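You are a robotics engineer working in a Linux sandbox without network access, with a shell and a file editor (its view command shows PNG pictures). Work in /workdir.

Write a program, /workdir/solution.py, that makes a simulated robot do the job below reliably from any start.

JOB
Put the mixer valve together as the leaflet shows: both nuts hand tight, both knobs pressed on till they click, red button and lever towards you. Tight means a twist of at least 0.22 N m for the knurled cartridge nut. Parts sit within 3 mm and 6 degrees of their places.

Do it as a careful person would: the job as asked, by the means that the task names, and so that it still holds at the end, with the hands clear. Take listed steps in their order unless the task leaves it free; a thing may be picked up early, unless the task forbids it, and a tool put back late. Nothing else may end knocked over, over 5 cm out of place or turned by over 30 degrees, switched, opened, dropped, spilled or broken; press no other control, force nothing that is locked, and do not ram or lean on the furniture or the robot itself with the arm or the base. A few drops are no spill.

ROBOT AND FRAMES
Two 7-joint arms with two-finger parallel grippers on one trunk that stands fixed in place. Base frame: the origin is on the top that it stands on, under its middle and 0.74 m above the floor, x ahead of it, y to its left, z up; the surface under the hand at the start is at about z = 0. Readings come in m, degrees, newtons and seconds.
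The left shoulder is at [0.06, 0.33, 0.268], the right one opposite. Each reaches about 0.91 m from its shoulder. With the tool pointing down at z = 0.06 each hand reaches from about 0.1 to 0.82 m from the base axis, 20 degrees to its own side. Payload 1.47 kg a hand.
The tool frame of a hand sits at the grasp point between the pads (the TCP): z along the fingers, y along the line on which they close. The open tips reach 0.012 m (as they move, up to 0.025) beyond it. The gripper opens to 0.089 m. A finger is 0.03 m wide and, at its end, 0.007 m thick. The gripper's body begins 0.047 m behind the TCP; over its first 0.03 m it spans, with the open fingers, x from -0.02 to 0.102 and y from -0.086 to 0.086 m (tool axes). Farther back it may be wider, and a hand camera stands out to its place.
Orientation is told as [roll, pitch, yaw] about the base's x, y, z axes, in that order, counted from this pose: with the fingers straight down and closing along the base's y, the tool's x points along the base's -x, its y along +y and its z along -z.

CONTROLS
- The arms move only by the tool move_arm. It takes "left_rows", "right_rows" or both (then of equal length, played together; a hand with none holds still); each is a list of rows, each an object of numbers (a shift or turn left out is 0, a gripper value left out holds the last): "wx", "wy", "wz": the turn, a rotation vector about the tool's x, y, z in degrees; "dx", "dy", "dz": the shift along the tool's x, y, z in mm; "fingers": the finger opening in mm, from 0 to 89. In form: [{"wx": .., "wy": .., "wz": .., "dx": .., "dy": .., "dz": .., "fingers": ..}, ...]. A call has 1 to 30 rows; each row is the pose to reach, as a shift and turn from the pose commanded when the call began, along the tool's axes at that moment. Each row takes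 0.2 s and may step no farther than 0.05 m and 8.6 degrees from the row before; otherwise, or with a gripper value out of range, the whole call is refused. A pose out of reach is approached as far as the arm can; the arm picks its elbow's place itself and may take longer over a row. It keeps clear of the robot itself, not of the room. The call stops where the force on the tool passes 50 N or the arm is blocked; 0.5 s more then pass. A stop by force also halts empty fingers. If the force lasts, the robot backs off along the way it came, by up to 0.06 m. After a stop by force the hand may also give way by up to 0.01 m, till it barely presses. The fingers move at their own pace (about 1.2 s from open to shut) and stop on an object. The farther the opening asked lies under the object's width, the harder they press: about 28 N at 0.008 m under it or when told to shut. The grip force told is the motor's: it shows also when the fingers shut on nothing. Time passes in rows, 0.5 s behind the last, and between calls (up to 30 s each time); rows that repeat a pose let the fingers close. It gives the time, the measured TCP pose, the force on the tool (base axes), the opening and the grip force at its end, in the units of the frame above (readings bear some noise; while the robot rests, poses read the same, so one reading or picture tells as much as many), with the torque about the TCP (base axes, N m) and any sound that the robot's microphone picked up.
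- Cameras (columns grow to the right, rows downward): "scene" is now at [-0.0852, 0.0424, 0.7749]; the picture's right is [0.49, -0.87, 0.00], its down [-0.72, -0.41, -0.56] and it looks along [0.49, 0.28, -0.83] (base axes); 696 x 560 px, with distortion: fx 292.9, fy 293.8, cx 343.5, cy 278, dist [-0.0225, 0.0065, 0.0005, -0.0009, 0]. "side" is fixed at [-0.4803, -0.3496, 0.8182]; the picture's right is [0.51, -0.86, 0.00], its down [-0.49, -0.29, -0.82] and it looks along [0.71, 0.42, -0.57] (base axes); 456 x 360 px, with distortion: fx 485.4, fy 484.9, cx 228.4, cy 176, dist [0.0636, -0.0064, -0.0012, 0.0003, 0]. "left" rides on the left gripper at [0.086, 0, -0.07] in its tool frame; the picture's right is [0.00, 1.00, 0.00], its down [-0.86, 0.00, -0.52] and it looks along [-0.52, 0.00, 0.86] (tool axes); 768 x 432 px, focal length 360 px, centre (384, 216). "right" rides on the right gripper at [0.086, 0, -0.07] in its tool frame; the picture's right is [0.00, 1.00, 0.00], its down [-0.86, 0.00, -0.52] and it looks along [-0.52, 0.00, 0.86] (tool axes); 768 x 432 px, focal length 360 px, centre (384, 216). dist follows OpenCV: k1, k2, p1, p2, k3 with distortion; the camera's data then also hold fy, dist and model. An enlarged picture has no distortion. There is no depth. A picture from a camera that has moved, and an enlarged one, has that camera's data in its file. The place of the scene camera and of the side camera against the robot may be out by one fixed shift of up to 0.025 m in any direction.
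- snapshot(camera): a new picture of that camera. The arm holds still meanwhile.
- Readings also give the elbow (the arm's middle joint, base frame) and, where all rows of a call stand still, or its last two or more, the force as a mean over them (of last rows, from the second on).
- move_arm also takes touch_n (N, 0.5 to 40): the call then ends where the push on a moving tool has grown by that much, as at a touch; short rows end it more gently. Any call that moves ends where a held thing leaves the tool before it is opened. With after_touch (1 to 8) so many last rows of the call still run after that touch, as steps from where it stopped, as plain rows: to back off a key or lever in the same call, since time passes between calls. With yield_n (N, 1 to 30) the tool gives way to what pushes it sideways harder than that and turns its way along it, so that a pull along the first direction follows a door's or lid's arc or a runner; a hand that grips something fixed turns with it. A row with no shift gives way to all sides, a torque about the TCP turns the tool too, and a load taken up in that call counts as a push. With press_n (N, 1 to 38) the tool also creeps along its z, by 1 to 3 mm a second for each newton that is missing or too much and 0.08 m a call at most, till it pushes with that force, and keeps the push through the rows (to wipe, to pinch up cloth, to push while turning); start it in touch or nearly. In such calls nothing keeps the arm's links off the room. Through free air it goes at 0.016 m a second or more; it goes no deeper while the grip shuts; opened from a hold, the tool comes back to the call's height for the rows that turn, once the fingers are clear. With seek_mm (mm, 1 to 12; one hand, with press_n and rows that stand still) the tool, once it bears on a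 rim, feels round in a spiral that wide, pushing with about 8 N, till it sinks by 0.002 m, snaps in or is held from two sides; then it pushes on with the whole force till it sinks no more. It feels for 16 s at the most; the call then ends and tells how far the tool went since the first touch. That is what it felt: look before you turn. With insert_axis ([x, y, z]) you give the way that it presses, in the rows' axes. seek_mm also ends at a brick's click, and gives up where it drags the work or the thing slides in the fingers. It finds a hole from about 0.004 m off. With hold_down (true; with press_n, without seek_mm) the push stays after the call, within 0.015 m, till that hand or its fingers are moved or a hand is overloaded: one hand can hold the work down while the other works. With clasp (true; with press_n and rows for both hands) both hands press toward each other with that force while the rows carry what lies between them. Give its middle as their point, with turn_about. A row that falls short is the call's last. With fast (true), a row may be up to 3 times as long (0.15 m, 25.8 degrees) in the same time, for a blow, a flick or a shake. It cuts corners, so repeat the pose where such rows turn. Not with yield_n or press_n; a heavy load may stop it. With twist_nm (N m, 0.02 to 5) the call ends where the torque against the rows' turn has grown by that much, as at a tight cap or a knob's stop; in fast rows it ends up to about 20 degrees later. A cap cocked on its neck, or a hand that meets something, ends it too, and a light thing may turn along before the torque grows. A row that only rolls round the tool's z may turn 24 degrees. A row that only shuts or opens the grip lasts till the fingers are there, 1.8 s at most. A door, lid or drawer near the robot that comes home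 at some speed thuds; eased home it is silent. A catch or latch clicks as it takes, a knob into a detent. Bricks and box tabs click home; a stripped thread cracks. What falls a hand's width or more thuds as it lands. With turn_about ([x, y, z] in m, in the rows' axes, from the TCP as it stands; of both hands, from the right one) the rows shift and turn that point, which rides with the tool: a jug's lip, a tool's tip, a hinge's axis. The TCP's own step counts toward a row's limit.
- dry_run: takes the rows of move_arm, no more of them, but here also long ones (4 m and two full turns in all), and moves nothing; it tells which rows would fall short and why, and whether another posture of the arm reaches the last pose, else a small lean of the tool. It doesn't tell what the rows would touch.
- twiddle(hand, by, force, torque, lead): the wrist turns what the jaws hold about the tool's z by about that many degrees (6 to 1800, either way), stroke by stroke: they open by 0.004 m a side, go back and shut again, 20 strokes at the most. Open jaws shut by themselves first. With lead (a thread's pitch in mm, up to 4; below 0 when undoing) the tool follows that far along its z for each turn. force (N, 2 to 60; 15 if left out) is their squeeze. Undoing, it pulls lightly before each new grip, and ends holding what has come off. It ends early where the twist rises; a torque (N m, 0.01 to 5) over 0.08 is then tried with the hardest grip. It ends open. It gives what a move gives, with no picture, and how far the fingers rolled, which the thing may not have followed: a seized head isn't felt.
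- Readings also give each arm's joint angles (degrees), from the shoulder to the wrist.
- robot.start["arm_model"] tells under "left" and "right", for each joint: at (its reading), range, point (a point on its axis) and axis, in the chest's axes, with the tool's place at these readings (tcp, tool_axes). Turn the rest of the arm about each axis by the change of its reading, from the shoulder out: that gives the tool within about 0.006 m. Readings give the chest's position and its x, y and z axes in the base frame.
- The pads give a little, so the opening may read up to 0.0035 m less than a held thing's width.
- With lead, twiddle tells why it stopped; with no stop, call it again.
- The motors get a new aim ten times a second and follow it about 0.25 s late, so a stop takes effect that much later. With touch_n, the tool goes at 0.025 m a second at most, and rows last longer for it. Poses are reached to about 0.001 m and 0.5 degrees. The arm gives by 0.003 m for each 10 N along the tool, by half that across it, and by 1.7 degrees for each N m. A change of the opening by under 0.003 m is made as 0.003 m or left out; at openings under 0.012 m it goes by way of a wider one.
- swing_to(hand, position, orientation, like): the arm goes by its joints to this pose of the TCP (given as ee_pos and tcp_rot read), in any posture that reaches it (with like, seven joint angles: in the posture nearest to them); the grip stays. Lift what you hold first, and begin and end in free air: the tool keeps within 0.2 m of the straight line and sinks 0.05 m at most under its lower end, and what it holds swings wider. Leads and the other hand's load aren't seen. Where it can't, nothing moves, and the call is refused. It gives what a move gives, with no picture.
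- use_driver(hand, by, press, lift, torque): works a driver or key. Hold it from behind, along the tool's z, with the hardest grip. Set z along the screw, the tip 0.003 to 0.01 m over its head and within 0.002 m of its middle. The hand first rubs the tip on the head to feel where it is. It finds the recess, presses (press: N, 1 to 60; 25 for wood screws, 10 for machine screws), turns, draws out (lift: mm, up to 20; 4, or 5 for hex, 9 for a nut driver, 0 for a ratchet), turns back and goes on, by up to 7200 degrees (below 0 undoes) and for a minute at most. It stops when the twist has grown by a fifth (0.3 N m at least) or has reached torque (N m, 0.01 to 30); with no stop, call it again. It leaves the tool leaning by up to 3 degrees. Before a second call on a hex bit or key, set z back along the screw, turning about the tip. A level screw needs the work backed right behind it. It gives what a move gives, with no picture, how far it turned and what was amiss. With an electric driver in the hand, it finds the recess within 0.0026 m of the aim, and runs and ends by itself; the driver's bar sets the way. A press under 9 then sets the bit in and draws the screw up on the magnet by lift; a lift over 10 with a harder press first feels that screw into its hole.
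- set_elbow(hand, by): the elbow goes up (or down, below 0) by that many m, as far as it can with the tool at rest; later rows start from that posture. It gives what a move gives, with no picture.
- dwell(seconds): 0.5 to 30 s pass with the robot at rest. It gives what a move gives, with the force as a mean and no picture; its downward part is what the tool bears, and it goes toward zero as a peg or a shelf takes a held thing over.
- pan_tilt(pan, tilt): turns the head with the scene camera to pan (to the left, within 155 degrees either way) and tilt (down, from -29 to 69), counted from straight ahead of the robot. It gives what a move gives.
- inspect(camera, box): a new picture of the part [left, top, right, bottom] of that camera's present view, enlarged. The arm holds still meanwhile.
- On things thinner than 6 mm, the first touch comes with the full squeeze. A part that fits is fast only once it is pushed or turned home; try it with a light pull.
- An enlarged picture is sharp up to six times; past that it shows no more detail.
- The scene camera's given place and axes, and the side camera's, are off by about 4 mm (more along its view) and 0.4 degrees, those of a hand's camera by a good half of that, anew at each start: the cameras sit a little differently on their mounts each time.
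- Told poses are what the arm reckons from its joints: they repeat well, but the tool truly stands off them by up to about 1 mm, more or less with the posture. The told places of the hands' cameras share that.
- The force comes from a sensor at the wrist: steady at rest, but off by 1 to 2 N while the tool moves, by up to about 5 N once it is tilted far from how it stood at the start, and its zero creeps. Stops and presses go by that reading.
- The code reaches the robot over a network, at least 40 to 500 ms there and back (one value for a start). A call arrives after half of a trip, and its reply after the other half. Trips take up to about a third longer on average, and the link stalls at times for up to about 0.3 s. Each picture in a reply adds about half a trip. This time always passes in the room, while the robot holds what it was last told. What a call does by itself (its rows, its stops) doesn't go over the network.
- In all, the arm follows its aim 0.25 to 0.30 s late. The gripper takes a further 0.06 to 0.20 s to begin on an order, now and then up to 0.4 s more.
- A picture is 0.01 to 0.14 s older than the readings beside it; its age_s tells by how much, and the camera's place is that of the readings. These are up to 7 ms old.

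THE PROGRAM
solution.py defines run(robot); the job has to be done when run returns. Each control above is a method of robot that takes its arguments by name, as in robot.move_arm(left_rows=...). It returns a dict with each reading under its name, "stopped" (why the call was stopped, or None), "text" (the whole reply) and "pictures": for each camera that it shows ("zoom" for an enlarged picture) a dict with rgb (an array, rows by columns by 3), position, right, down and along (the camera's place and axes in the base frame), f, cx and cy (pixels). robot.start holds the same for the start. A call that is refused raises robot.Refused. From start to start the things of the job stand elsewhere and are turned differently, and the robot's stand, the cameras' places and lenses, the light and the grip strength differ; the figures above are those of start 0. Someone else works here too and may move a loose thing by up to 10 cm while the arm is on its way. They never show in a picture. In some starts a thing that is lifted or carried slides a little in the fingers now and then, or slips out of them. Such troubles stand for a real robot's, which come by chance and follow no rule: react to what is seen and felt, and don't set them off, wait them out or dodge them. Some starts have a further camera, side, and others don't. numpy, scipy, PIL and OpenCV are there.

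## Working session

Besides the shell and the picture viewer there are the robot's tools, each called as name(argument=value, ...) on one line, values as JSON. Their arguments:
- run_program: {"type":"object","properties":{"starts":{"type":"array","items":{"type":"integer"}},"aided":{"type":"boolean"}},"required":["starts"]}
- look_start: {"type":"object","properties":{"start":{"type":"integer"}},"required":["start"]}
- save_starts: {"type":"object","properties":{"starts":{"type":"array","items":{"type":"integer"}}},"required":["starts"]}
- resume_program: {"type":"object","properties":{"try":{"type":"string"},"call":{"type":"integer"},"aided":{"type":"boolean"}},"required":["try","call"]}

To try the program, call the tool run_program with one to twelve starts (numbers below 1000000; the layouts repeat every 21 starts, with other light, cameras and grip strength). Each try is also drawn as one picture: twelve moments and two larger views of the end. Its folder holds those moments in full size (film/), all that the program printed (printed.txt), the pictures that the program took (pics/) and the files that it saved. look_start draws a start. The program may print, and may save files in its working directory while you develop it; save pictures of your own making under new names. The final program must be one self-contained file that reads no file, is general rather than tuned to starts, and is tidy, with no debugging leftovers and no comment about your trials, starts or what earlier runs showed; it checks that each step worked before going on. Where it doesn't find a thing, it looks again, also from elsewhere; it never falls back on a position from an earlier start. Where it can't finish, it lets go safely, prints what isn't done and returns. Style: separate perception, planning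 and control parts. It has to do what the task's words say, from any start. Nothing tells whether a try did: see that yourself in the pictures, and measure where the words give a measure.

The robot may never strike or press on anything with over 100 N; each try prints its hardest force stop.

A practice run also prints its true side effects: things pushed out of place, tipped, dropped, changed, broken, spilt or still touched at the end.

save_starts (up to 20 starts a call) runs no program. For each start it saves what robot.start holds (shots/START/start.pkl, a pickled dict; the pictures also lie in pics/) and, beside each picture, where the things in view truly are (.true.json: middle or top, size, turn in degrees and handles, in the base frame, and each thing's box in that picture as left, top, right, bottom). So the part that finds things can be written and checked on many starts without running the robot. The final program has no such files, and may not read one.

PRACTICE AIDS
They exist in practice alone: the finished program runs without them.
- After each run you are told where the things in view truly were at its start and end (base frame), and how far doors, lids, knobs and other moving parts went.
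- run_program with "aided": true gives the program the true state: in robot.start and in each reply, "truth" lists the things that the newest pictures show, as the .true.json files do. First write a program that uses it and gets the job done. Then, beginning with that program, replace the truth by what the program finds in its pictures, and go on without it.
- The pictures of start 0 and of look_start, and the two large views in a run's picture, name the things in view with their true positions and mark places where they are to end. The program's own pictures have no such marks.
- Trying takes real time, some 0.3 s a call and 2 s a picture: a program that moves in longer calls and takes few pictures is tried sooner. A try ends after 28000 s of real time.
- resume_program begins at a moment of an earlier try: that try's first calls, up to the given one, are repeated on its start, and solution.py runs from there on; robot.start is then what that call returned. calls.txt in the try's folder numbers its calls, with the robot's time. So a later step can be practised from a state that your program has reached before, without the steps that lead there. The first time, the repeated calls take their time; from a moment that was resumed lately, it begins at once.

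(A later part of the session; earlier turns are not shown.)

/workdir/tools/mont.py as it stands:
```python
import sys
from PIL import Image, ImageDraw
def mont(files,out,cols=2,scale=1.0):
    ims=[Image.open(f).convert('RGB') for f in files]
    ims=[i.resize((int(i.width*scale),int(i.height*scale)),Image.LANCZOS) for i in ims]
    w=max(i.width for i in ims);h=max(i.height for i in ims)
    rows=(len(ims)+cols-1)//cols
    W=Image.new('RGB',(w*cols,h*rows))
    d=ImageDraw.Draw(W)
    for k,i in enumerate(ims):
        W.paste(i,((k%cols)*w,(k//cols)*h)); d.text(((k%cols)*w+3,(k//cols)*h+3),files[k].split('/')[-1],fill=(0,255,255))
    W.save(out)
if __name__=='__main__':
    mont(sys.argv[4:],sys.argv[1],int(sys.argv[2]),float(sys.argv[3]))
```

View /tmp/m1.png

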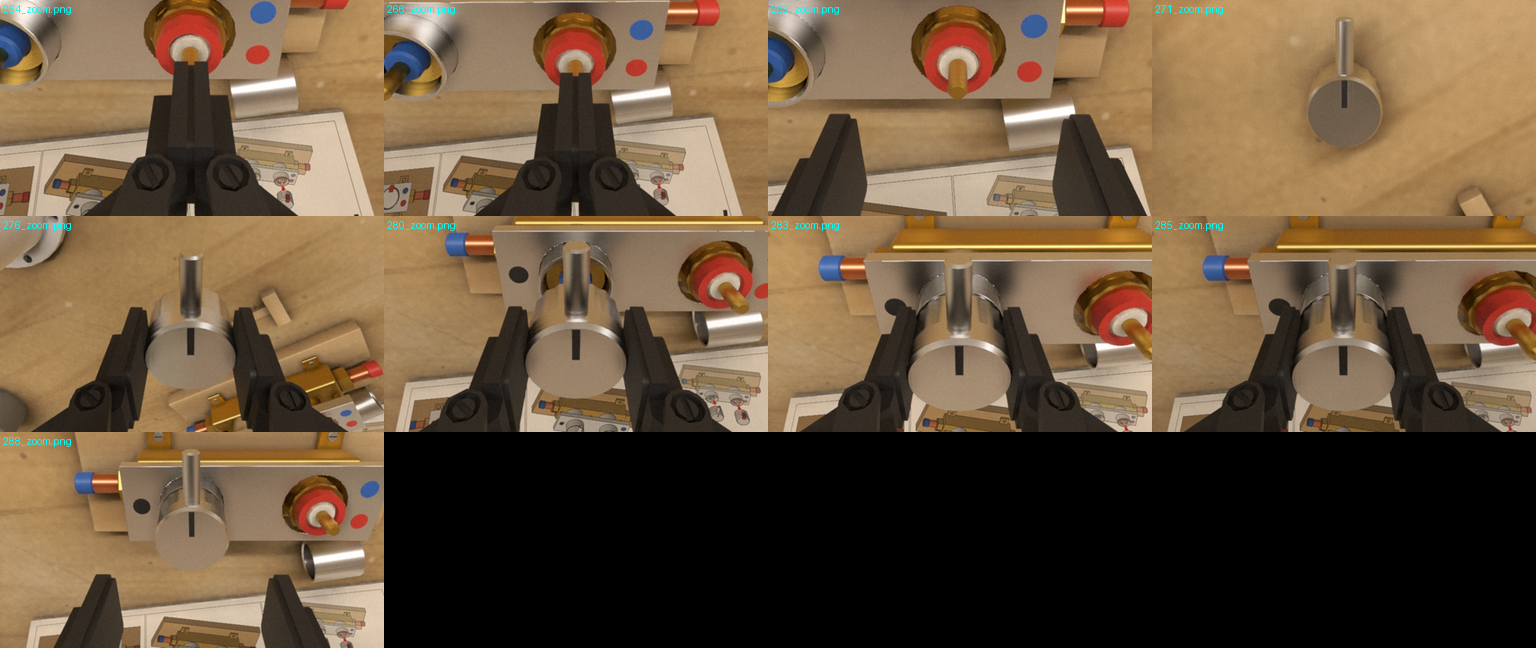

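```bash
cd /workdir && python tools/mont.py /tmp/m1.png 5 0.55 $(for i in $(seq 0 19); do ls shots/$i/pics/*scene.png; done); python - <<'EOF'
import pickle,numpy as np
np.set_printoptions(precision=0,suppress=True,linewidth=200)
for i in range(20):
    s=pickle.load(open(f'/workdir/shots/{i}/start.pkl','rb'))
    print(i,np.array(s['left_ee_pos'])*1000,np.array(s['left_tcp_rot']),np.array(s['left_joint angles']),'|',np.array(s['right_ee_pos'])*1000,np.array(s['right_joint angles']),s['head pan, tilt'],list(s['pictures'])[-1])
print({k:(v if k!='rgb' else v.shape) for k,v in s['pictures']['scene'].items()})
EOF
```

```text
0 [390. 508. 338.] [ 0.  0. -0.] [-59. -23.  24. 119.   9.  82. 143.] | [388.  49. 351.] [  45.    5.    4.   91.   -0.   84. -131.] [29.6, 55.8] side
1 [387. -60. 313.] [0. 0. 0.] [  43.    6.    7.   96.   -1.   78. -129.] | [ 382. -446.  366.] [-58. -30.  28. 118.  14.  89. 146.] [-17.9, 61.1] side
2 [399. 490. 364.] [ 0.  0. -0.] [-58. -22.  26. 114.  10.  86. 145.] | [390.  35. 356.] [  42.    3.    6.   92.   -0.   85. -132.] [20.9, 59.5] side
3 [320. 478. 377.] [ 0.  0. -0.] [-40. -34.   7. 123.   4.  91. 146.] | [384.  75. 321.] [  47.    8.    5.   92.   -1.   80. -128.] [13.3, 61.3] side
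4 [449. 288. 299.] [0. 0. 0.] [  92.  -51.  -59.  119.  -42.   92. -136.] | [386. -67. 322.] [  38.  -12.    0.  114.    0.   78. -141.] [3.1, 63.4] side
5 [411. 426. 303.] [ 0.  0. -0.] [-59. -28.  35. 126.  16.  78. 149.] | [462.  20. 316.] [  33.   11.    9.   89.   -2.   80. -138.] [6.5, 66.3] side
6 [383. 344. 301.] [-0.  0.  0.] [  43.  -39.  -34.  132.  -21.   82. -161.] | [517. -15. 327.] [  18.   17.   20.   81.   -6.   84. -142.] [10.4, 63.5] side
7 [347. 538. 377.] [-0.  0. -0.] [-53. -24.  13. 115.   5.  88. 139.] | [390.  32. 314.] [  41.    2.    7.  100.   -0.   78. -132.] [24.3, 59.8] side
8 [424. 462. 345.] [0. 0. 0.] [-53. -20.  27. 116.   9.  83. 151.] | [391.  11. 375.] [  40.    0.    6.   92.   -0.   87. -134.] [15.3, 60.0] side
9 [372. 549. 376.] [ 0.  0. -0.] [-54. -19.  15. 111.   5.  87. 140.] | [317.  46. 377.] [  50.   -4.    5.   97.    0.   87. -125.] [5.9, 55.9] side
10 [360. 408. 315.] [0. 0. 0.] [-49. -38.  25. 132.  15.  83. 150.] | [462.  29. 326.] [  34.   12.   10.   86.   -2.   82. -137.] [11.6, 59.0] side
11 [434. 465. 344.] [0. 0. 0.] [-32. -16.  10. 114.   3.  82. 158.] | [388.  52. 303.] [  45.    5.    5.   99.   -0.   76. -130.] [21.7, 62.3] side
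12 [375. 520. 304.] [0. 0. 0.] [-41. -22.   8. 126.   3.  76. 146.] | [463.  -5. 286.] [  28.    8.   12.   98.   -2.   74. -140.] [15.7, 58.5] side
13 [340. 524. 377.] [ 0.  0. -0.] [-51. -26.  12. 117.   5.  89. 140.] | [460.  54. 269.] [  39.   15.    6.   91.   -2.   74. -135.] [23.3, 61.5] side
14 [369. 481. 370.] [0. 0. 0.] [-59. -29.  24. 118.  11.  89. 142.] | [462.  30. 340.] [  34.   13.    9.   83.   -2.   85. -137.] [12.5, 60.1] side
15 [350. 508. 377.] [0. 0. 0.] [-57. -28.  18. 117.   8.  89. 140.] | [390.  41. 309.] [  42.    3.    6.  100.   -0.   77. -131.] [23.2, 57.3] side
16 [403. 322. 343.] [-0. -0. -0.] [  59.  -39.  -40.  122.  -24.   89. -154.] | [463.  14. 304.] [  33.   10.    9.   92.   -2.   78. -138.] [17.8, 58.3] side
17 [365. 142. 375.] [-0.  0.  0.] [  57.  -24.  -19.  115.   -8.   88. -140.] | [ 370. -128.  321.] [  56.  -22.  -18.  123.   -7.   79. -140.] [6.5, 67.3] side
18 [340. 316. 347.] [-0. -0.  0.] [  47.  -46.  -27.  130.  -19.   92. -154.] | [499.  19. 316.] [  26.   17.   16.   81.   -5.   82. -139.] [24.9, 64.0] side
19 [419. 485. 302.] [0. 0. 0.] [-45. -18.  19. 122.   6.  75. 151.] | [390.  44. 350.] [  45.    4.    4.   92.   -0.   84. -131.] [16.5, 60.4] side
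{'position': array([-0.,  0.,  1.]), 'right': array([ 0., -1.,  0.]), 'down': array([-1., -0., -0.]), 'along': array([ 0.,  0., -1.]), 'f': 276.4, 'cx': 343.5, 'cy': 278.0, 'fy': 277.3, 'dist': array([-0.,  0.,  0., -0.,  0.]), 'model': 'radial', 'age_s': 0.027, 'rgb': (560, 696, 3)}
```

View /tmp/m1.png

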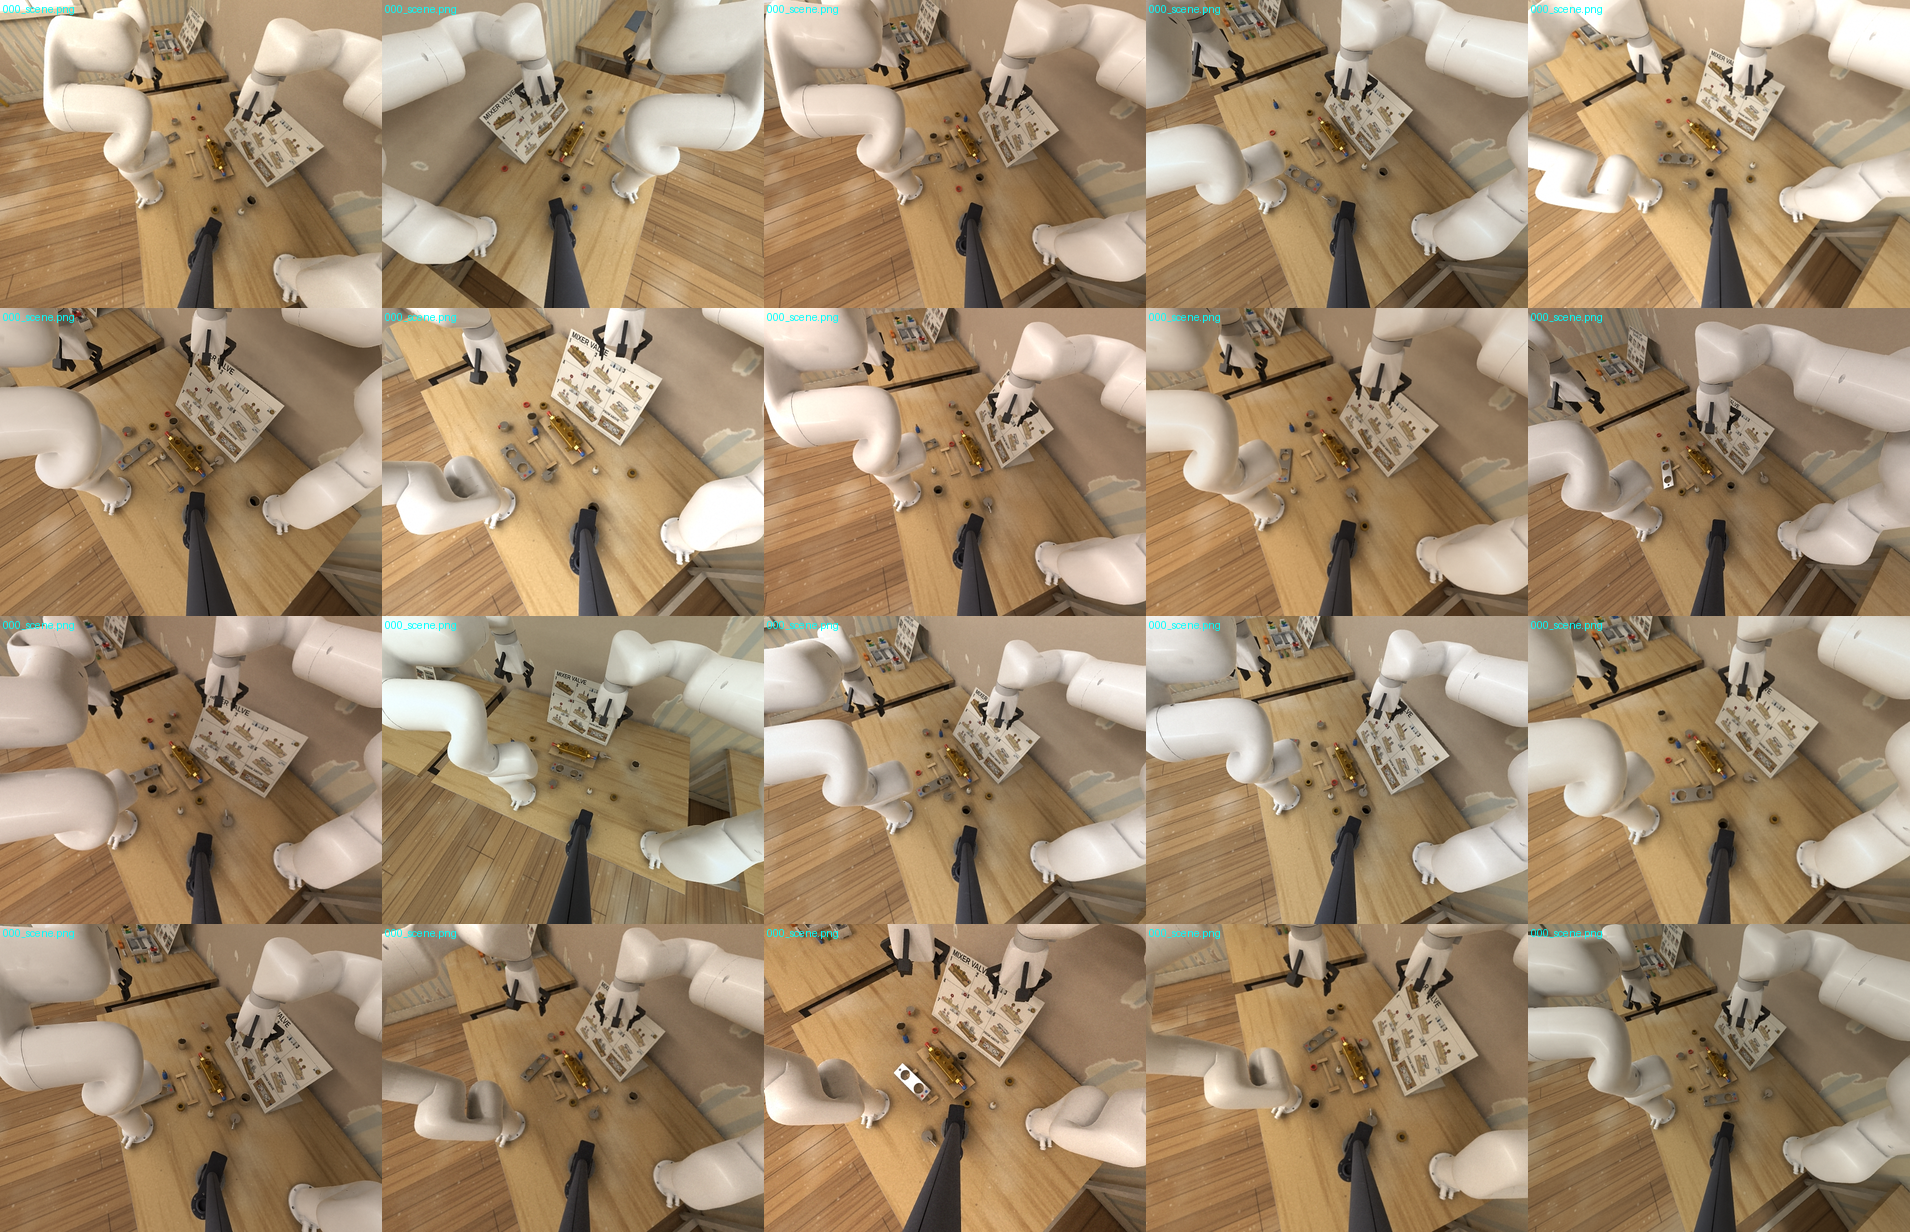

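```bash
cd /workdir && cat > solution.py <<'EOF'
import time,pickle
def run(robot):
    t=time.time()
    for j in range(3):
        for i in range(3):
            r=robot.inspect(camera='scene',box=[232*i,int(186.67*j),232*i+232,int(186.67*j)+186])
    print('wall',round(t),round(time.time()))
EOF
```

```text
(no output)
```

run_program(starts=[1,11,17,6], aided=true)

```text
start 1: the program ran to its end; ended at 1 s after 9 calls; force stops 0; side effects: none; picture: runs/013_start1/film.png
truly, at the start (base frame, m): white thermostatic cartridge middle [0.469, -0.523, 0.031], turned 147.0 degrees; chrome sleeve middle [0.166, -0.073, 0.023], turned -110.0 degrees; blue flow cartridge middle [0.034, -0.072, 0.031], turned -73.0 degrees; chrome sleeve middle [0.656, -0.38, 0.023], turned 143.0 degrees; red stop ring middle [0.321, 0.199, 0.005], turned -31.0 degrees; chrome face plate middle [0.205, -0.367, 0.005], turned -151.0 degrees; knurled cartridge nut middle [0.337, -0.039, 0.008], turned 8.0 degrees; temperature knob middle [0.092, -0.152, 0.015], turned 144.0 degrees; knurled cartridge nut middle [0.361, -0.348, 0.008], turned -97.0 degrees; lever knob middle [0.531, -0.339, 0.015], turned -75.0 degrees; leaflet middle [0.523, 0.001, 0.133], turned -49.0 degrees
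truly, at the end (base frame, m): white thermostatic cartridge middle [0.469, -0.523, 0.031], turned 147.0 degrees; chrome sleeve middle [0.166, -0.073, 0.023], turned -110.0 degrees; blue flow cartridge middle [0.034, -0.072, 0.031], turned -73.0 degrees; chrome sleeve middle [0.656, -0.38, 0.023], turned 143.0 degrees; red stop ring middle [0.321, 0.199, 0.005], turned -31.0 degrees; chrome face plate middle [0.205, -0.367, 0.005], turned -151.0 degrees; knurled cartridge nut middle [0.337, -0.039, 0.008], turned 8.0 degrees; temperature knob middle [0.092, -0.152, 0.015], turned 144.0 degrees; knurled cartridge nut middle [0.361, -0.348, 0.008], turned -97.0 degrees; lever knob middle [0.531, -0.339, 0.015], turned -75.0 degrees; leaflet middle [0.523, 0.001, 0.133], turned -49.0 degrees
wall 1798290691 1798290704

start 11: the program ran to its end; ended at 5 s after 9 calls; force stops 0; side effects: none; picture: runs/013_start11/film.png
truly, at the start (base frame, m): white thermostatic cartridge middle [0.189, 0.02, 0.031], turned -81.0 degrees; chrome sleeve middle [0.276, 0.407, 0.023], turned -114.0 degrees; blue flow cartridge middle [0.308, 0.537, 0.031], turned 115.0 degrees; chrome sleeve middle [0.419, -0.165, 0.023], turned -4.0 degrees; red stop ring middle [0.205, 0.345, 0.005], turned 80.0 degrees; chrome face plate middle [0.255, 0.17, 0.017], turned -90.0 degrees; knurled cartridge nut middle [0.385, 0.453, 0.008], turned 77.0 degrees; temperature knob middle [0.156, 0.208, 0.015], turned -80.0 degrees; knurled cartridge nut middle [0.21, -0.104, 0.008], turned -135.0 degrees; lever knob middle [0.421, 0.004, 0.015], turned -1.0 degrees; leaflet middle [0.624, 0.215, 0.133], turned -96.0 degrees
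truly, at the end (base frame, m): white thermostatic cartridge middle [0.189, 0.02, 0.031], turned -81.0 degrees; chrome sleeve middle [0.276, 0.407, 0.023], turned -114.0 degrees; blue flow cartridge middle [0.308, 0.537, 0.031], turned 115.0 degrees; chrome sleeve middle [0.419, -0.165, 0.023], turned -4.0 degrees; red stop ring middle [0.205, 0.345, 0.005], turned 80.0 degrees; chrome face plate middle [0.255, 0.17, 0.017], turned -90.0 degrees; knurled cartridge nut middle [0.385, 0.453, 0.008], turned 77.0 degrees; temperature knob middle [0.156, 0.208, 0.015], turned -80.0 degrees; knurled cartridge nut middle [0.21, -0.104, 0.008], turned -135.0 degrees; lever knob middle [0.421, 0.004, 0.015], turned -1.0 degrees; leaflet middle [0.624, 0.215, 0.133], turned -96.0 degrees
wall 1798290690 1798290707

start 17: the program ran to its end; ended at 5 s after 9 calls; force stops 0; side effects: none; picture: runs/013_start17/film.png
truly, at the start (base frame, m): white thermostatic cartridge middle [0.108, -0.136, 0.031], turned 18.0 degrees; chrome sleeve middle [0.42, 0.292, 0.023], turned 45.0 degrees; blue flow cartridge middle [0.37, 0.265, 0.031], turned -76.0 degrees; chrome sleeve middle [0.3, 0.003, 0.023], turned 144.0 degrees; red stop ring middle [0.441, 0.143, 0.005], turned 122.0 degrees; chrome face plate middle [0.173, 0.197, 0.012], turned 53.0 degrees; knurled cartridge nut middle [0.108, -0.037, 0.008], turned 179.0 degrees; temperature knob middle [0.531, 0.276, 0.015], turned -90.0 degrees; knurled cartridge nut middle [0.222, -0.204, 0.008], turned 175.0 degrees; lever knob middle [-0.042, 0.087, 0.015], turned -38.0 degrees; leaflet middle [0.486, -0.051, 0.133], turned -127.0 degrees
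truly, at the end (base frame, m): white thermostatic cartridge middle [0.108, -0.136, 0.031], turned 18.0 degrees; chrome sleeve middle [0.42, 0.292, 0.023], turned 45.0 degrees; blue flow cartridge middle [0.37, 0.265, 0.031], turned -76.0 degrees; chrome sleeve middle [0.3, 0.003, 0.023], turned 144.0 degrees; red stop ring middle [0.441, 0.143, 0.005], turned 122.0 degrees; chrome face plate middle [0.173, 0.197, 0.012], turned 53.0 degrees; knurled cartridge nut middle [0.108, -0.037, 0.008], turned 179.0 degrees; temperature knob middle [0.531, 0.276, 0.015], turned -90.0 degrees; knurled cartridge nut middle [0.222, -0.204, 0.008], turned 175.0 degrees; lever knob middle [-0.042, 0.087, 0.015], turned -38.0 degrees; leaflet middle [0.486, -0.051, 0.133], turned -127.0 degrees
wall 1798290690 1798290708

start 6: the program ran to its end; ended at 1 s after 9 calls; force stops 0; side effects: none; picture: runs/013_start6/film.png
truly, at the start (base frame, m): white thermostatic cartridge middle [0.249, -0.009, 0.031], turned 112.0 degrees; chrome sleeve middle [0.449, 0.299, 0.023], turned 78.0 degrees; blue flow cartridge middle [0.391, 0.273, 0.031], turned 130.0 degrees; chrome sleeve middle [0.096, -0.019, 0.023], turned -18.0 degrees; red stop ring middle [0.541, 0.359, 0.005], turned 110.0 degrees; chrome face plate middle [0.243, 0.314, 0.005], turned 50.0 degrees; knurled cartridge nut middle [0.545, 0.275, 0.008], turned 44.0 degrees; temperature knob middle [0.392, 0.418, 0.015], turned -147.0 degrees; knurled cartridge nut middle [0.269, -0.155, 0.008], turned -110.0 degrees; lever knob middle [0.204, 0.164, 0.015], turned 47.0 degrees; leaflet middle [0.583, 0.025, 0.133], turned -122.0 degrees
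truly, at the end (base frame, m): white thermostatic cartridge middle [0.249, -0.009, 0.031], turned 112.0 degrees; chrome sleeve middle [0.449, 0.299, 0.023], turned 78.0 degrees; blue flow cartridge middle [0.391, 0.273, 0.031], turned 130.0 degrees; chrome sleeve middle [0.096, -0.019, 0.023], turned -18.0 degrees; red stop ring middle [0.541, 0.359, 0.005], turned 110.0 degrees; chrome face plate middle [0.243, 0.314, 0.005], turned 50.0 degrees; knurled cartridge nut middle [0.545, 0.275, 0.008], turned 44.0 degrees; temperature knob middle [0.392, 0.418, 0.015], turned -147.0 degrees; knurled cartridge nut middle [0.269, -0.155, 0.008], turned -110.0 degrees; lever knob middle [0.204, 0.164, 0.015], turned 47.0 degrees; leaflet middle [0.583, 0.025, 0.133], turned -122.0 degrees
wall 1798290690 1798290703
```

```bash
cd /workdir; ls runs; ls -la --time-style=full-iso runs/*/printed.txt | tail -4; cat runs/01[3-6]*/printed.txt
```

```text
002_start0
003_start0
004_start0
005_start0
006_start0
007_start0
008_start0
009_start0
010_start0
011_start0
012_start0
013_start1
013_start11
013_start17
013_start6
-rw-r--r-- 1 agent agent   27 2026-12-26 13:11:43.899090491 +0000 runs/013_start1/printed.txt
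-rw-r--r-- 1 agent agent   27 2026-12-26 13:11:47.339090636 +0000 runs/013_start11/printed.txt
-rw-r--r-- 1 agent agent   27 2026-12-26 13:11:48.471090684 +0000 runs/013_start17/printed.txt
-rw-r--r-- 1 agent agent   27 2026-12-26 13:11:43.327090467 +0000 runs/013_start6/printed.txt
wall 1798290691 1798290704
wall 1798290690 1798290707
wall 1798290690 1798290708
wall 1798290690 1798290703
```

```bash
cd /workdir && python tools/mont.py /tmp/m1.png 3 0.9 $(ls runs/013_start17/pics/*zoom.png); cat runs/013_start17/pics/001_zoom.json; ls runs/013_start17/pics
```

```text
{"position": [-0.0924, 0.0076, 0.7595], "right": [0.1127, -0.9936, 0.0], "down": [-0.9165, -0.104, -0.3864], "along": [0.3839, 0.0436, -0.9223], "f": 1019.3, "cx": 1023.3, "cy": 829.4, "age_s": 0.036}000_left.json
000_left.png
000_right.json
000_right.png
000_scene.json
000_scene.png
000_side.json
000_side.png
001_zoom.json
001_zoom.png
002_zoom.json
002_zoom.png
003_zoom.json
003_zoom.png
004_zoom.json
004_zoom.png
005_zoom.json
005_zoom.png
006_zoom.json
006_zoom.png
007_zoom.json
007_zoom.png
008_zoom.json
008_zoom.png
009_zoom.json
009_zoom.png
```

View /tmp/m1.png

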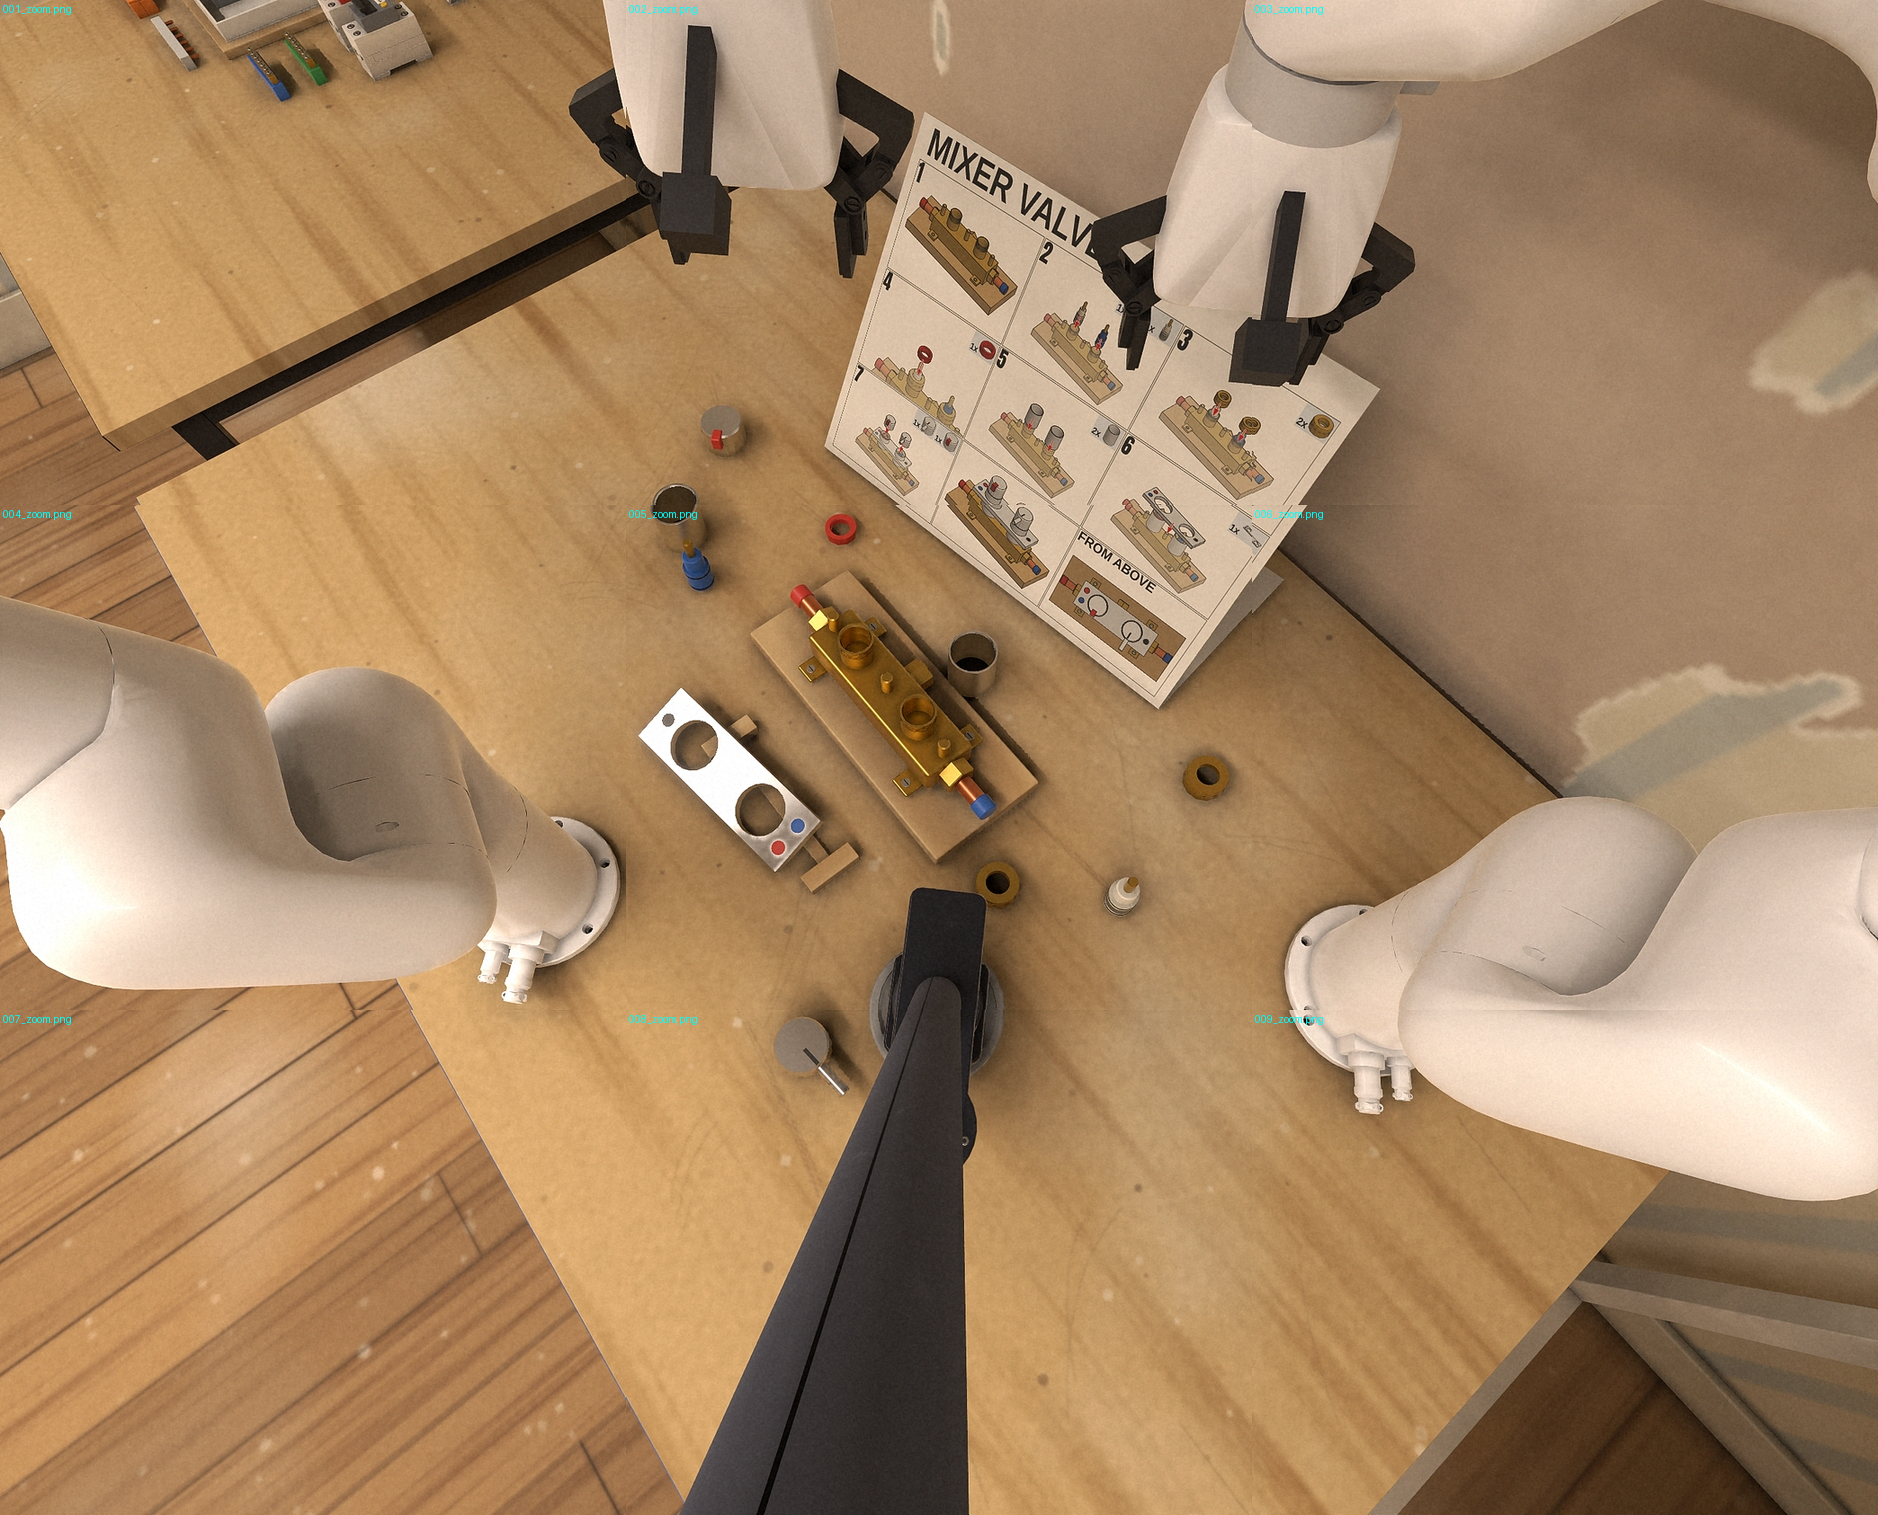

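```bash
cd /workdir && python - <<'EOF'
import pickle,json,glob,numpy as np
np.set_printoptions(precision=0,suppress=True,linewidth=220)
V=pickle.load(open('valves.pkl','rb'));print(type(V), (V[3] if not isinstance(V,dict) else V[3]).__class__)
s=pickle.load(open('shots/0/start.pkl','rb'))
for h in ('left','right'):
    m=s['arm_model'][h];print(h,m.keys());print(m['range'],m['at']);print((np.array(m['point'])*1000).tolist(),np.round(m['axis'],2).tolist(),m['tcp'])
for i in range(20):
    T={}
    for f in glob.glob(f'shots/{i}/pics/*.true.json'):
        for t in json.load(open(f))['things']: T[(t['name'],tuple(t['centre']))]=t
    sg=-1 if i==1 else 1
    out=[]
    for (n,c),t in T.items():
        if n=='leaflet':continue
        c=np.array(c[:2])*1000;rf=np.linalg.norm(c-[60,330*sg]);rr=np.linalg.norm(c-[60,-330*sg])
        if rf<235 or rf>600 or np.linalg.norm(c)<170: out.append(f"{n.split()[-2][:4]}{n.split()[-1][:4]}({c[0]:.0f},{c[1]:.0f}) f{rf:.0f} r{rr:.0f}")
    print(i,len(T)-1,'; '.join(out))
EOF
```

```text
<class 'dict'> <class 'tuple'>
left dict_keys(['at', 'range', 'point', 'axis', 'slides', 'tcp', 'tool_axes'])
[[-175.0, 175.0], [-116.0, 118.0], [-175.0, 175.0], [-3.0, 181.0], [-175.0, 175.0], [-95.0, 178.0], [-175.0, 175.0]] [-58.83, -22.61, 24.48, 118.79, 9.27, 82.02, 142.59]
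[[60.0, 330.0, 0.0], [60.0, 330.0, 0.0], [1.7, 233.6, 270.5], [43.1, 260.1, 288.9], [328.90000000000003, 462.2, 317.40000000000003], [328.90000000000003, 462.2, 317.40000000000003], [389.40000000000003, 508.29999999999995, 220.5]] [[0.0, 0.0, -1.0], [-0.86, 0.52, 0.0], [0.2, 0.33, -0.92], [-0.58, 0.8, 0.16], [-0.79, -0.6, 0.14], [-0.61, 0.8, -0.0], [-0.0, -0.0, 1.0]] [0.3895, 0.5084, 0.0707]
right dict_keys(['at', 'range', 'point', 'axis', 'slides', 'tcp', 'tool_axes'])
[[-175.0, 175.0], [-116.0, 118.0], [-175.0, 175.0], [-3.0, 181.0], [-175.0, 175.0], [-95.0, 178.0], [-175.0, 175.0]] [44.95, 4.91, 4.43, 90.92, -0.38, 84.21, -130.59]
[[60.0, -330.0, 0.0], [60.0, -330.0, 0.0], [77.8, -312.3, 292.0], [111.8, -272.6, 287.5], [339.0, -8.200000000000001, 329.90000000000003], [339.0, -8.200000000000001, 329.90000000000003], [388.5, 49.5, 232.9]] [[0.0, 0.0, 1.0], [-0.71, 0.71, 0.0], [0.06, 0.06, 1.0], [-0.76, 0.65, 0.01], [0.65, 0.76, -0.1], [-0.76, 0.65, 0.0], [-0.0, -0.0, -1.0]] [0.3884, 0.0494, 0.0831]
0 10 flowcart(705,399) f649 r973; cartnut(134,19) f320 r357; leveknob(237,354) f179 r707
1 10 flowcart(34,-72) f259 r403; faceplat(205,-367) f150 r712; tempknob(92,-152) f181 r483
2 10 faceplat(224,328) f164 r678
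3 10 faceplat(155,221) f145 r559; cartnut(256,340) f196 r698; leveknob(81,80) f251 r411
4 10 chroslee(158,54) f293 r396; faceplat(234,232) f200 r588; leveknob(105,145) f190 r477
5 10 flowcart(99,65) f268 r397; faceplat(240,290) f184 r646
6 10 chroslee(96,-19) f351 r313; faceplat(243,314) f184 r669; leveknob(204,164) f220 r515
7 10 thercart(208,266) f161 r614; chroslee(123,198) f146 r532; tempknob(683,384) f625 r948; cartnut(125,56) f282 r391; leveknob(157,-33) f376 r312
8 10 thercart(153,255) f119 r592; stopring(757,272) f699 r921; faceplat(269,352) f210 r713; cartnut(663,216) f614 r813; cartnut(93,-64) f395 r268
9 10 flowcart(701,259) f645 r871; cartnut(212,206) f196 r557; leveknob(335,-216) f611 r298
10 10 chroslee(222,246) f182 r598; faceplat(290,330) f230 r699; tempknob(704,276) f646 r884
11 10 chroslee(276,407) f229 r768; chroslee(419,-165) f611 r395; stopring(205,345) f146 r690; tempknob(156,208) f155 r546
12 10 chroslee(667,290) f608 r868; chroslee(152,34) f310 r375; stopring(291,329) f231 r698; faceplat(240,222) f210 r581
13 10 thercart(140,138) f208 r475; chroslee(140,-33) f372 r308; cartnut(165,270) f121 r609; cartnut(90,89) f243 r420
14 10 chroslee(106,18) f315 r351; faceplat(205,174) f213 r524
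15 9 faceplat(212,340) f152 r687; tempknob(692,288) f633 r884; cartnut(207,208) f191 r558
16 10 
17 10 faceplat(173,197) f175 r539; cartnut(108,-37) f370 r297; leveknob(-42,87) f264 r429
18 10 chroslee(78,208) f123 r538; stopring(236,297) f179 r651; leveknob(127,-14) f350 r323
19 10 chroslee(119,12) f323 r347; cartnut(209,239) f175 r588
```

```bash
cd /workdir && python tools/mont.py /tmp/m1.png 3 0.8 runs/006_start0/pics/0{09_right,32_left,35_left,37_left,39_left,40_side}.png;  python tools/mont.py /tmp/m2.png 3 0.8 $(ls runs/004_start0/pics/*.png | sed -n '5,13p')
```

```text
(no output)
```

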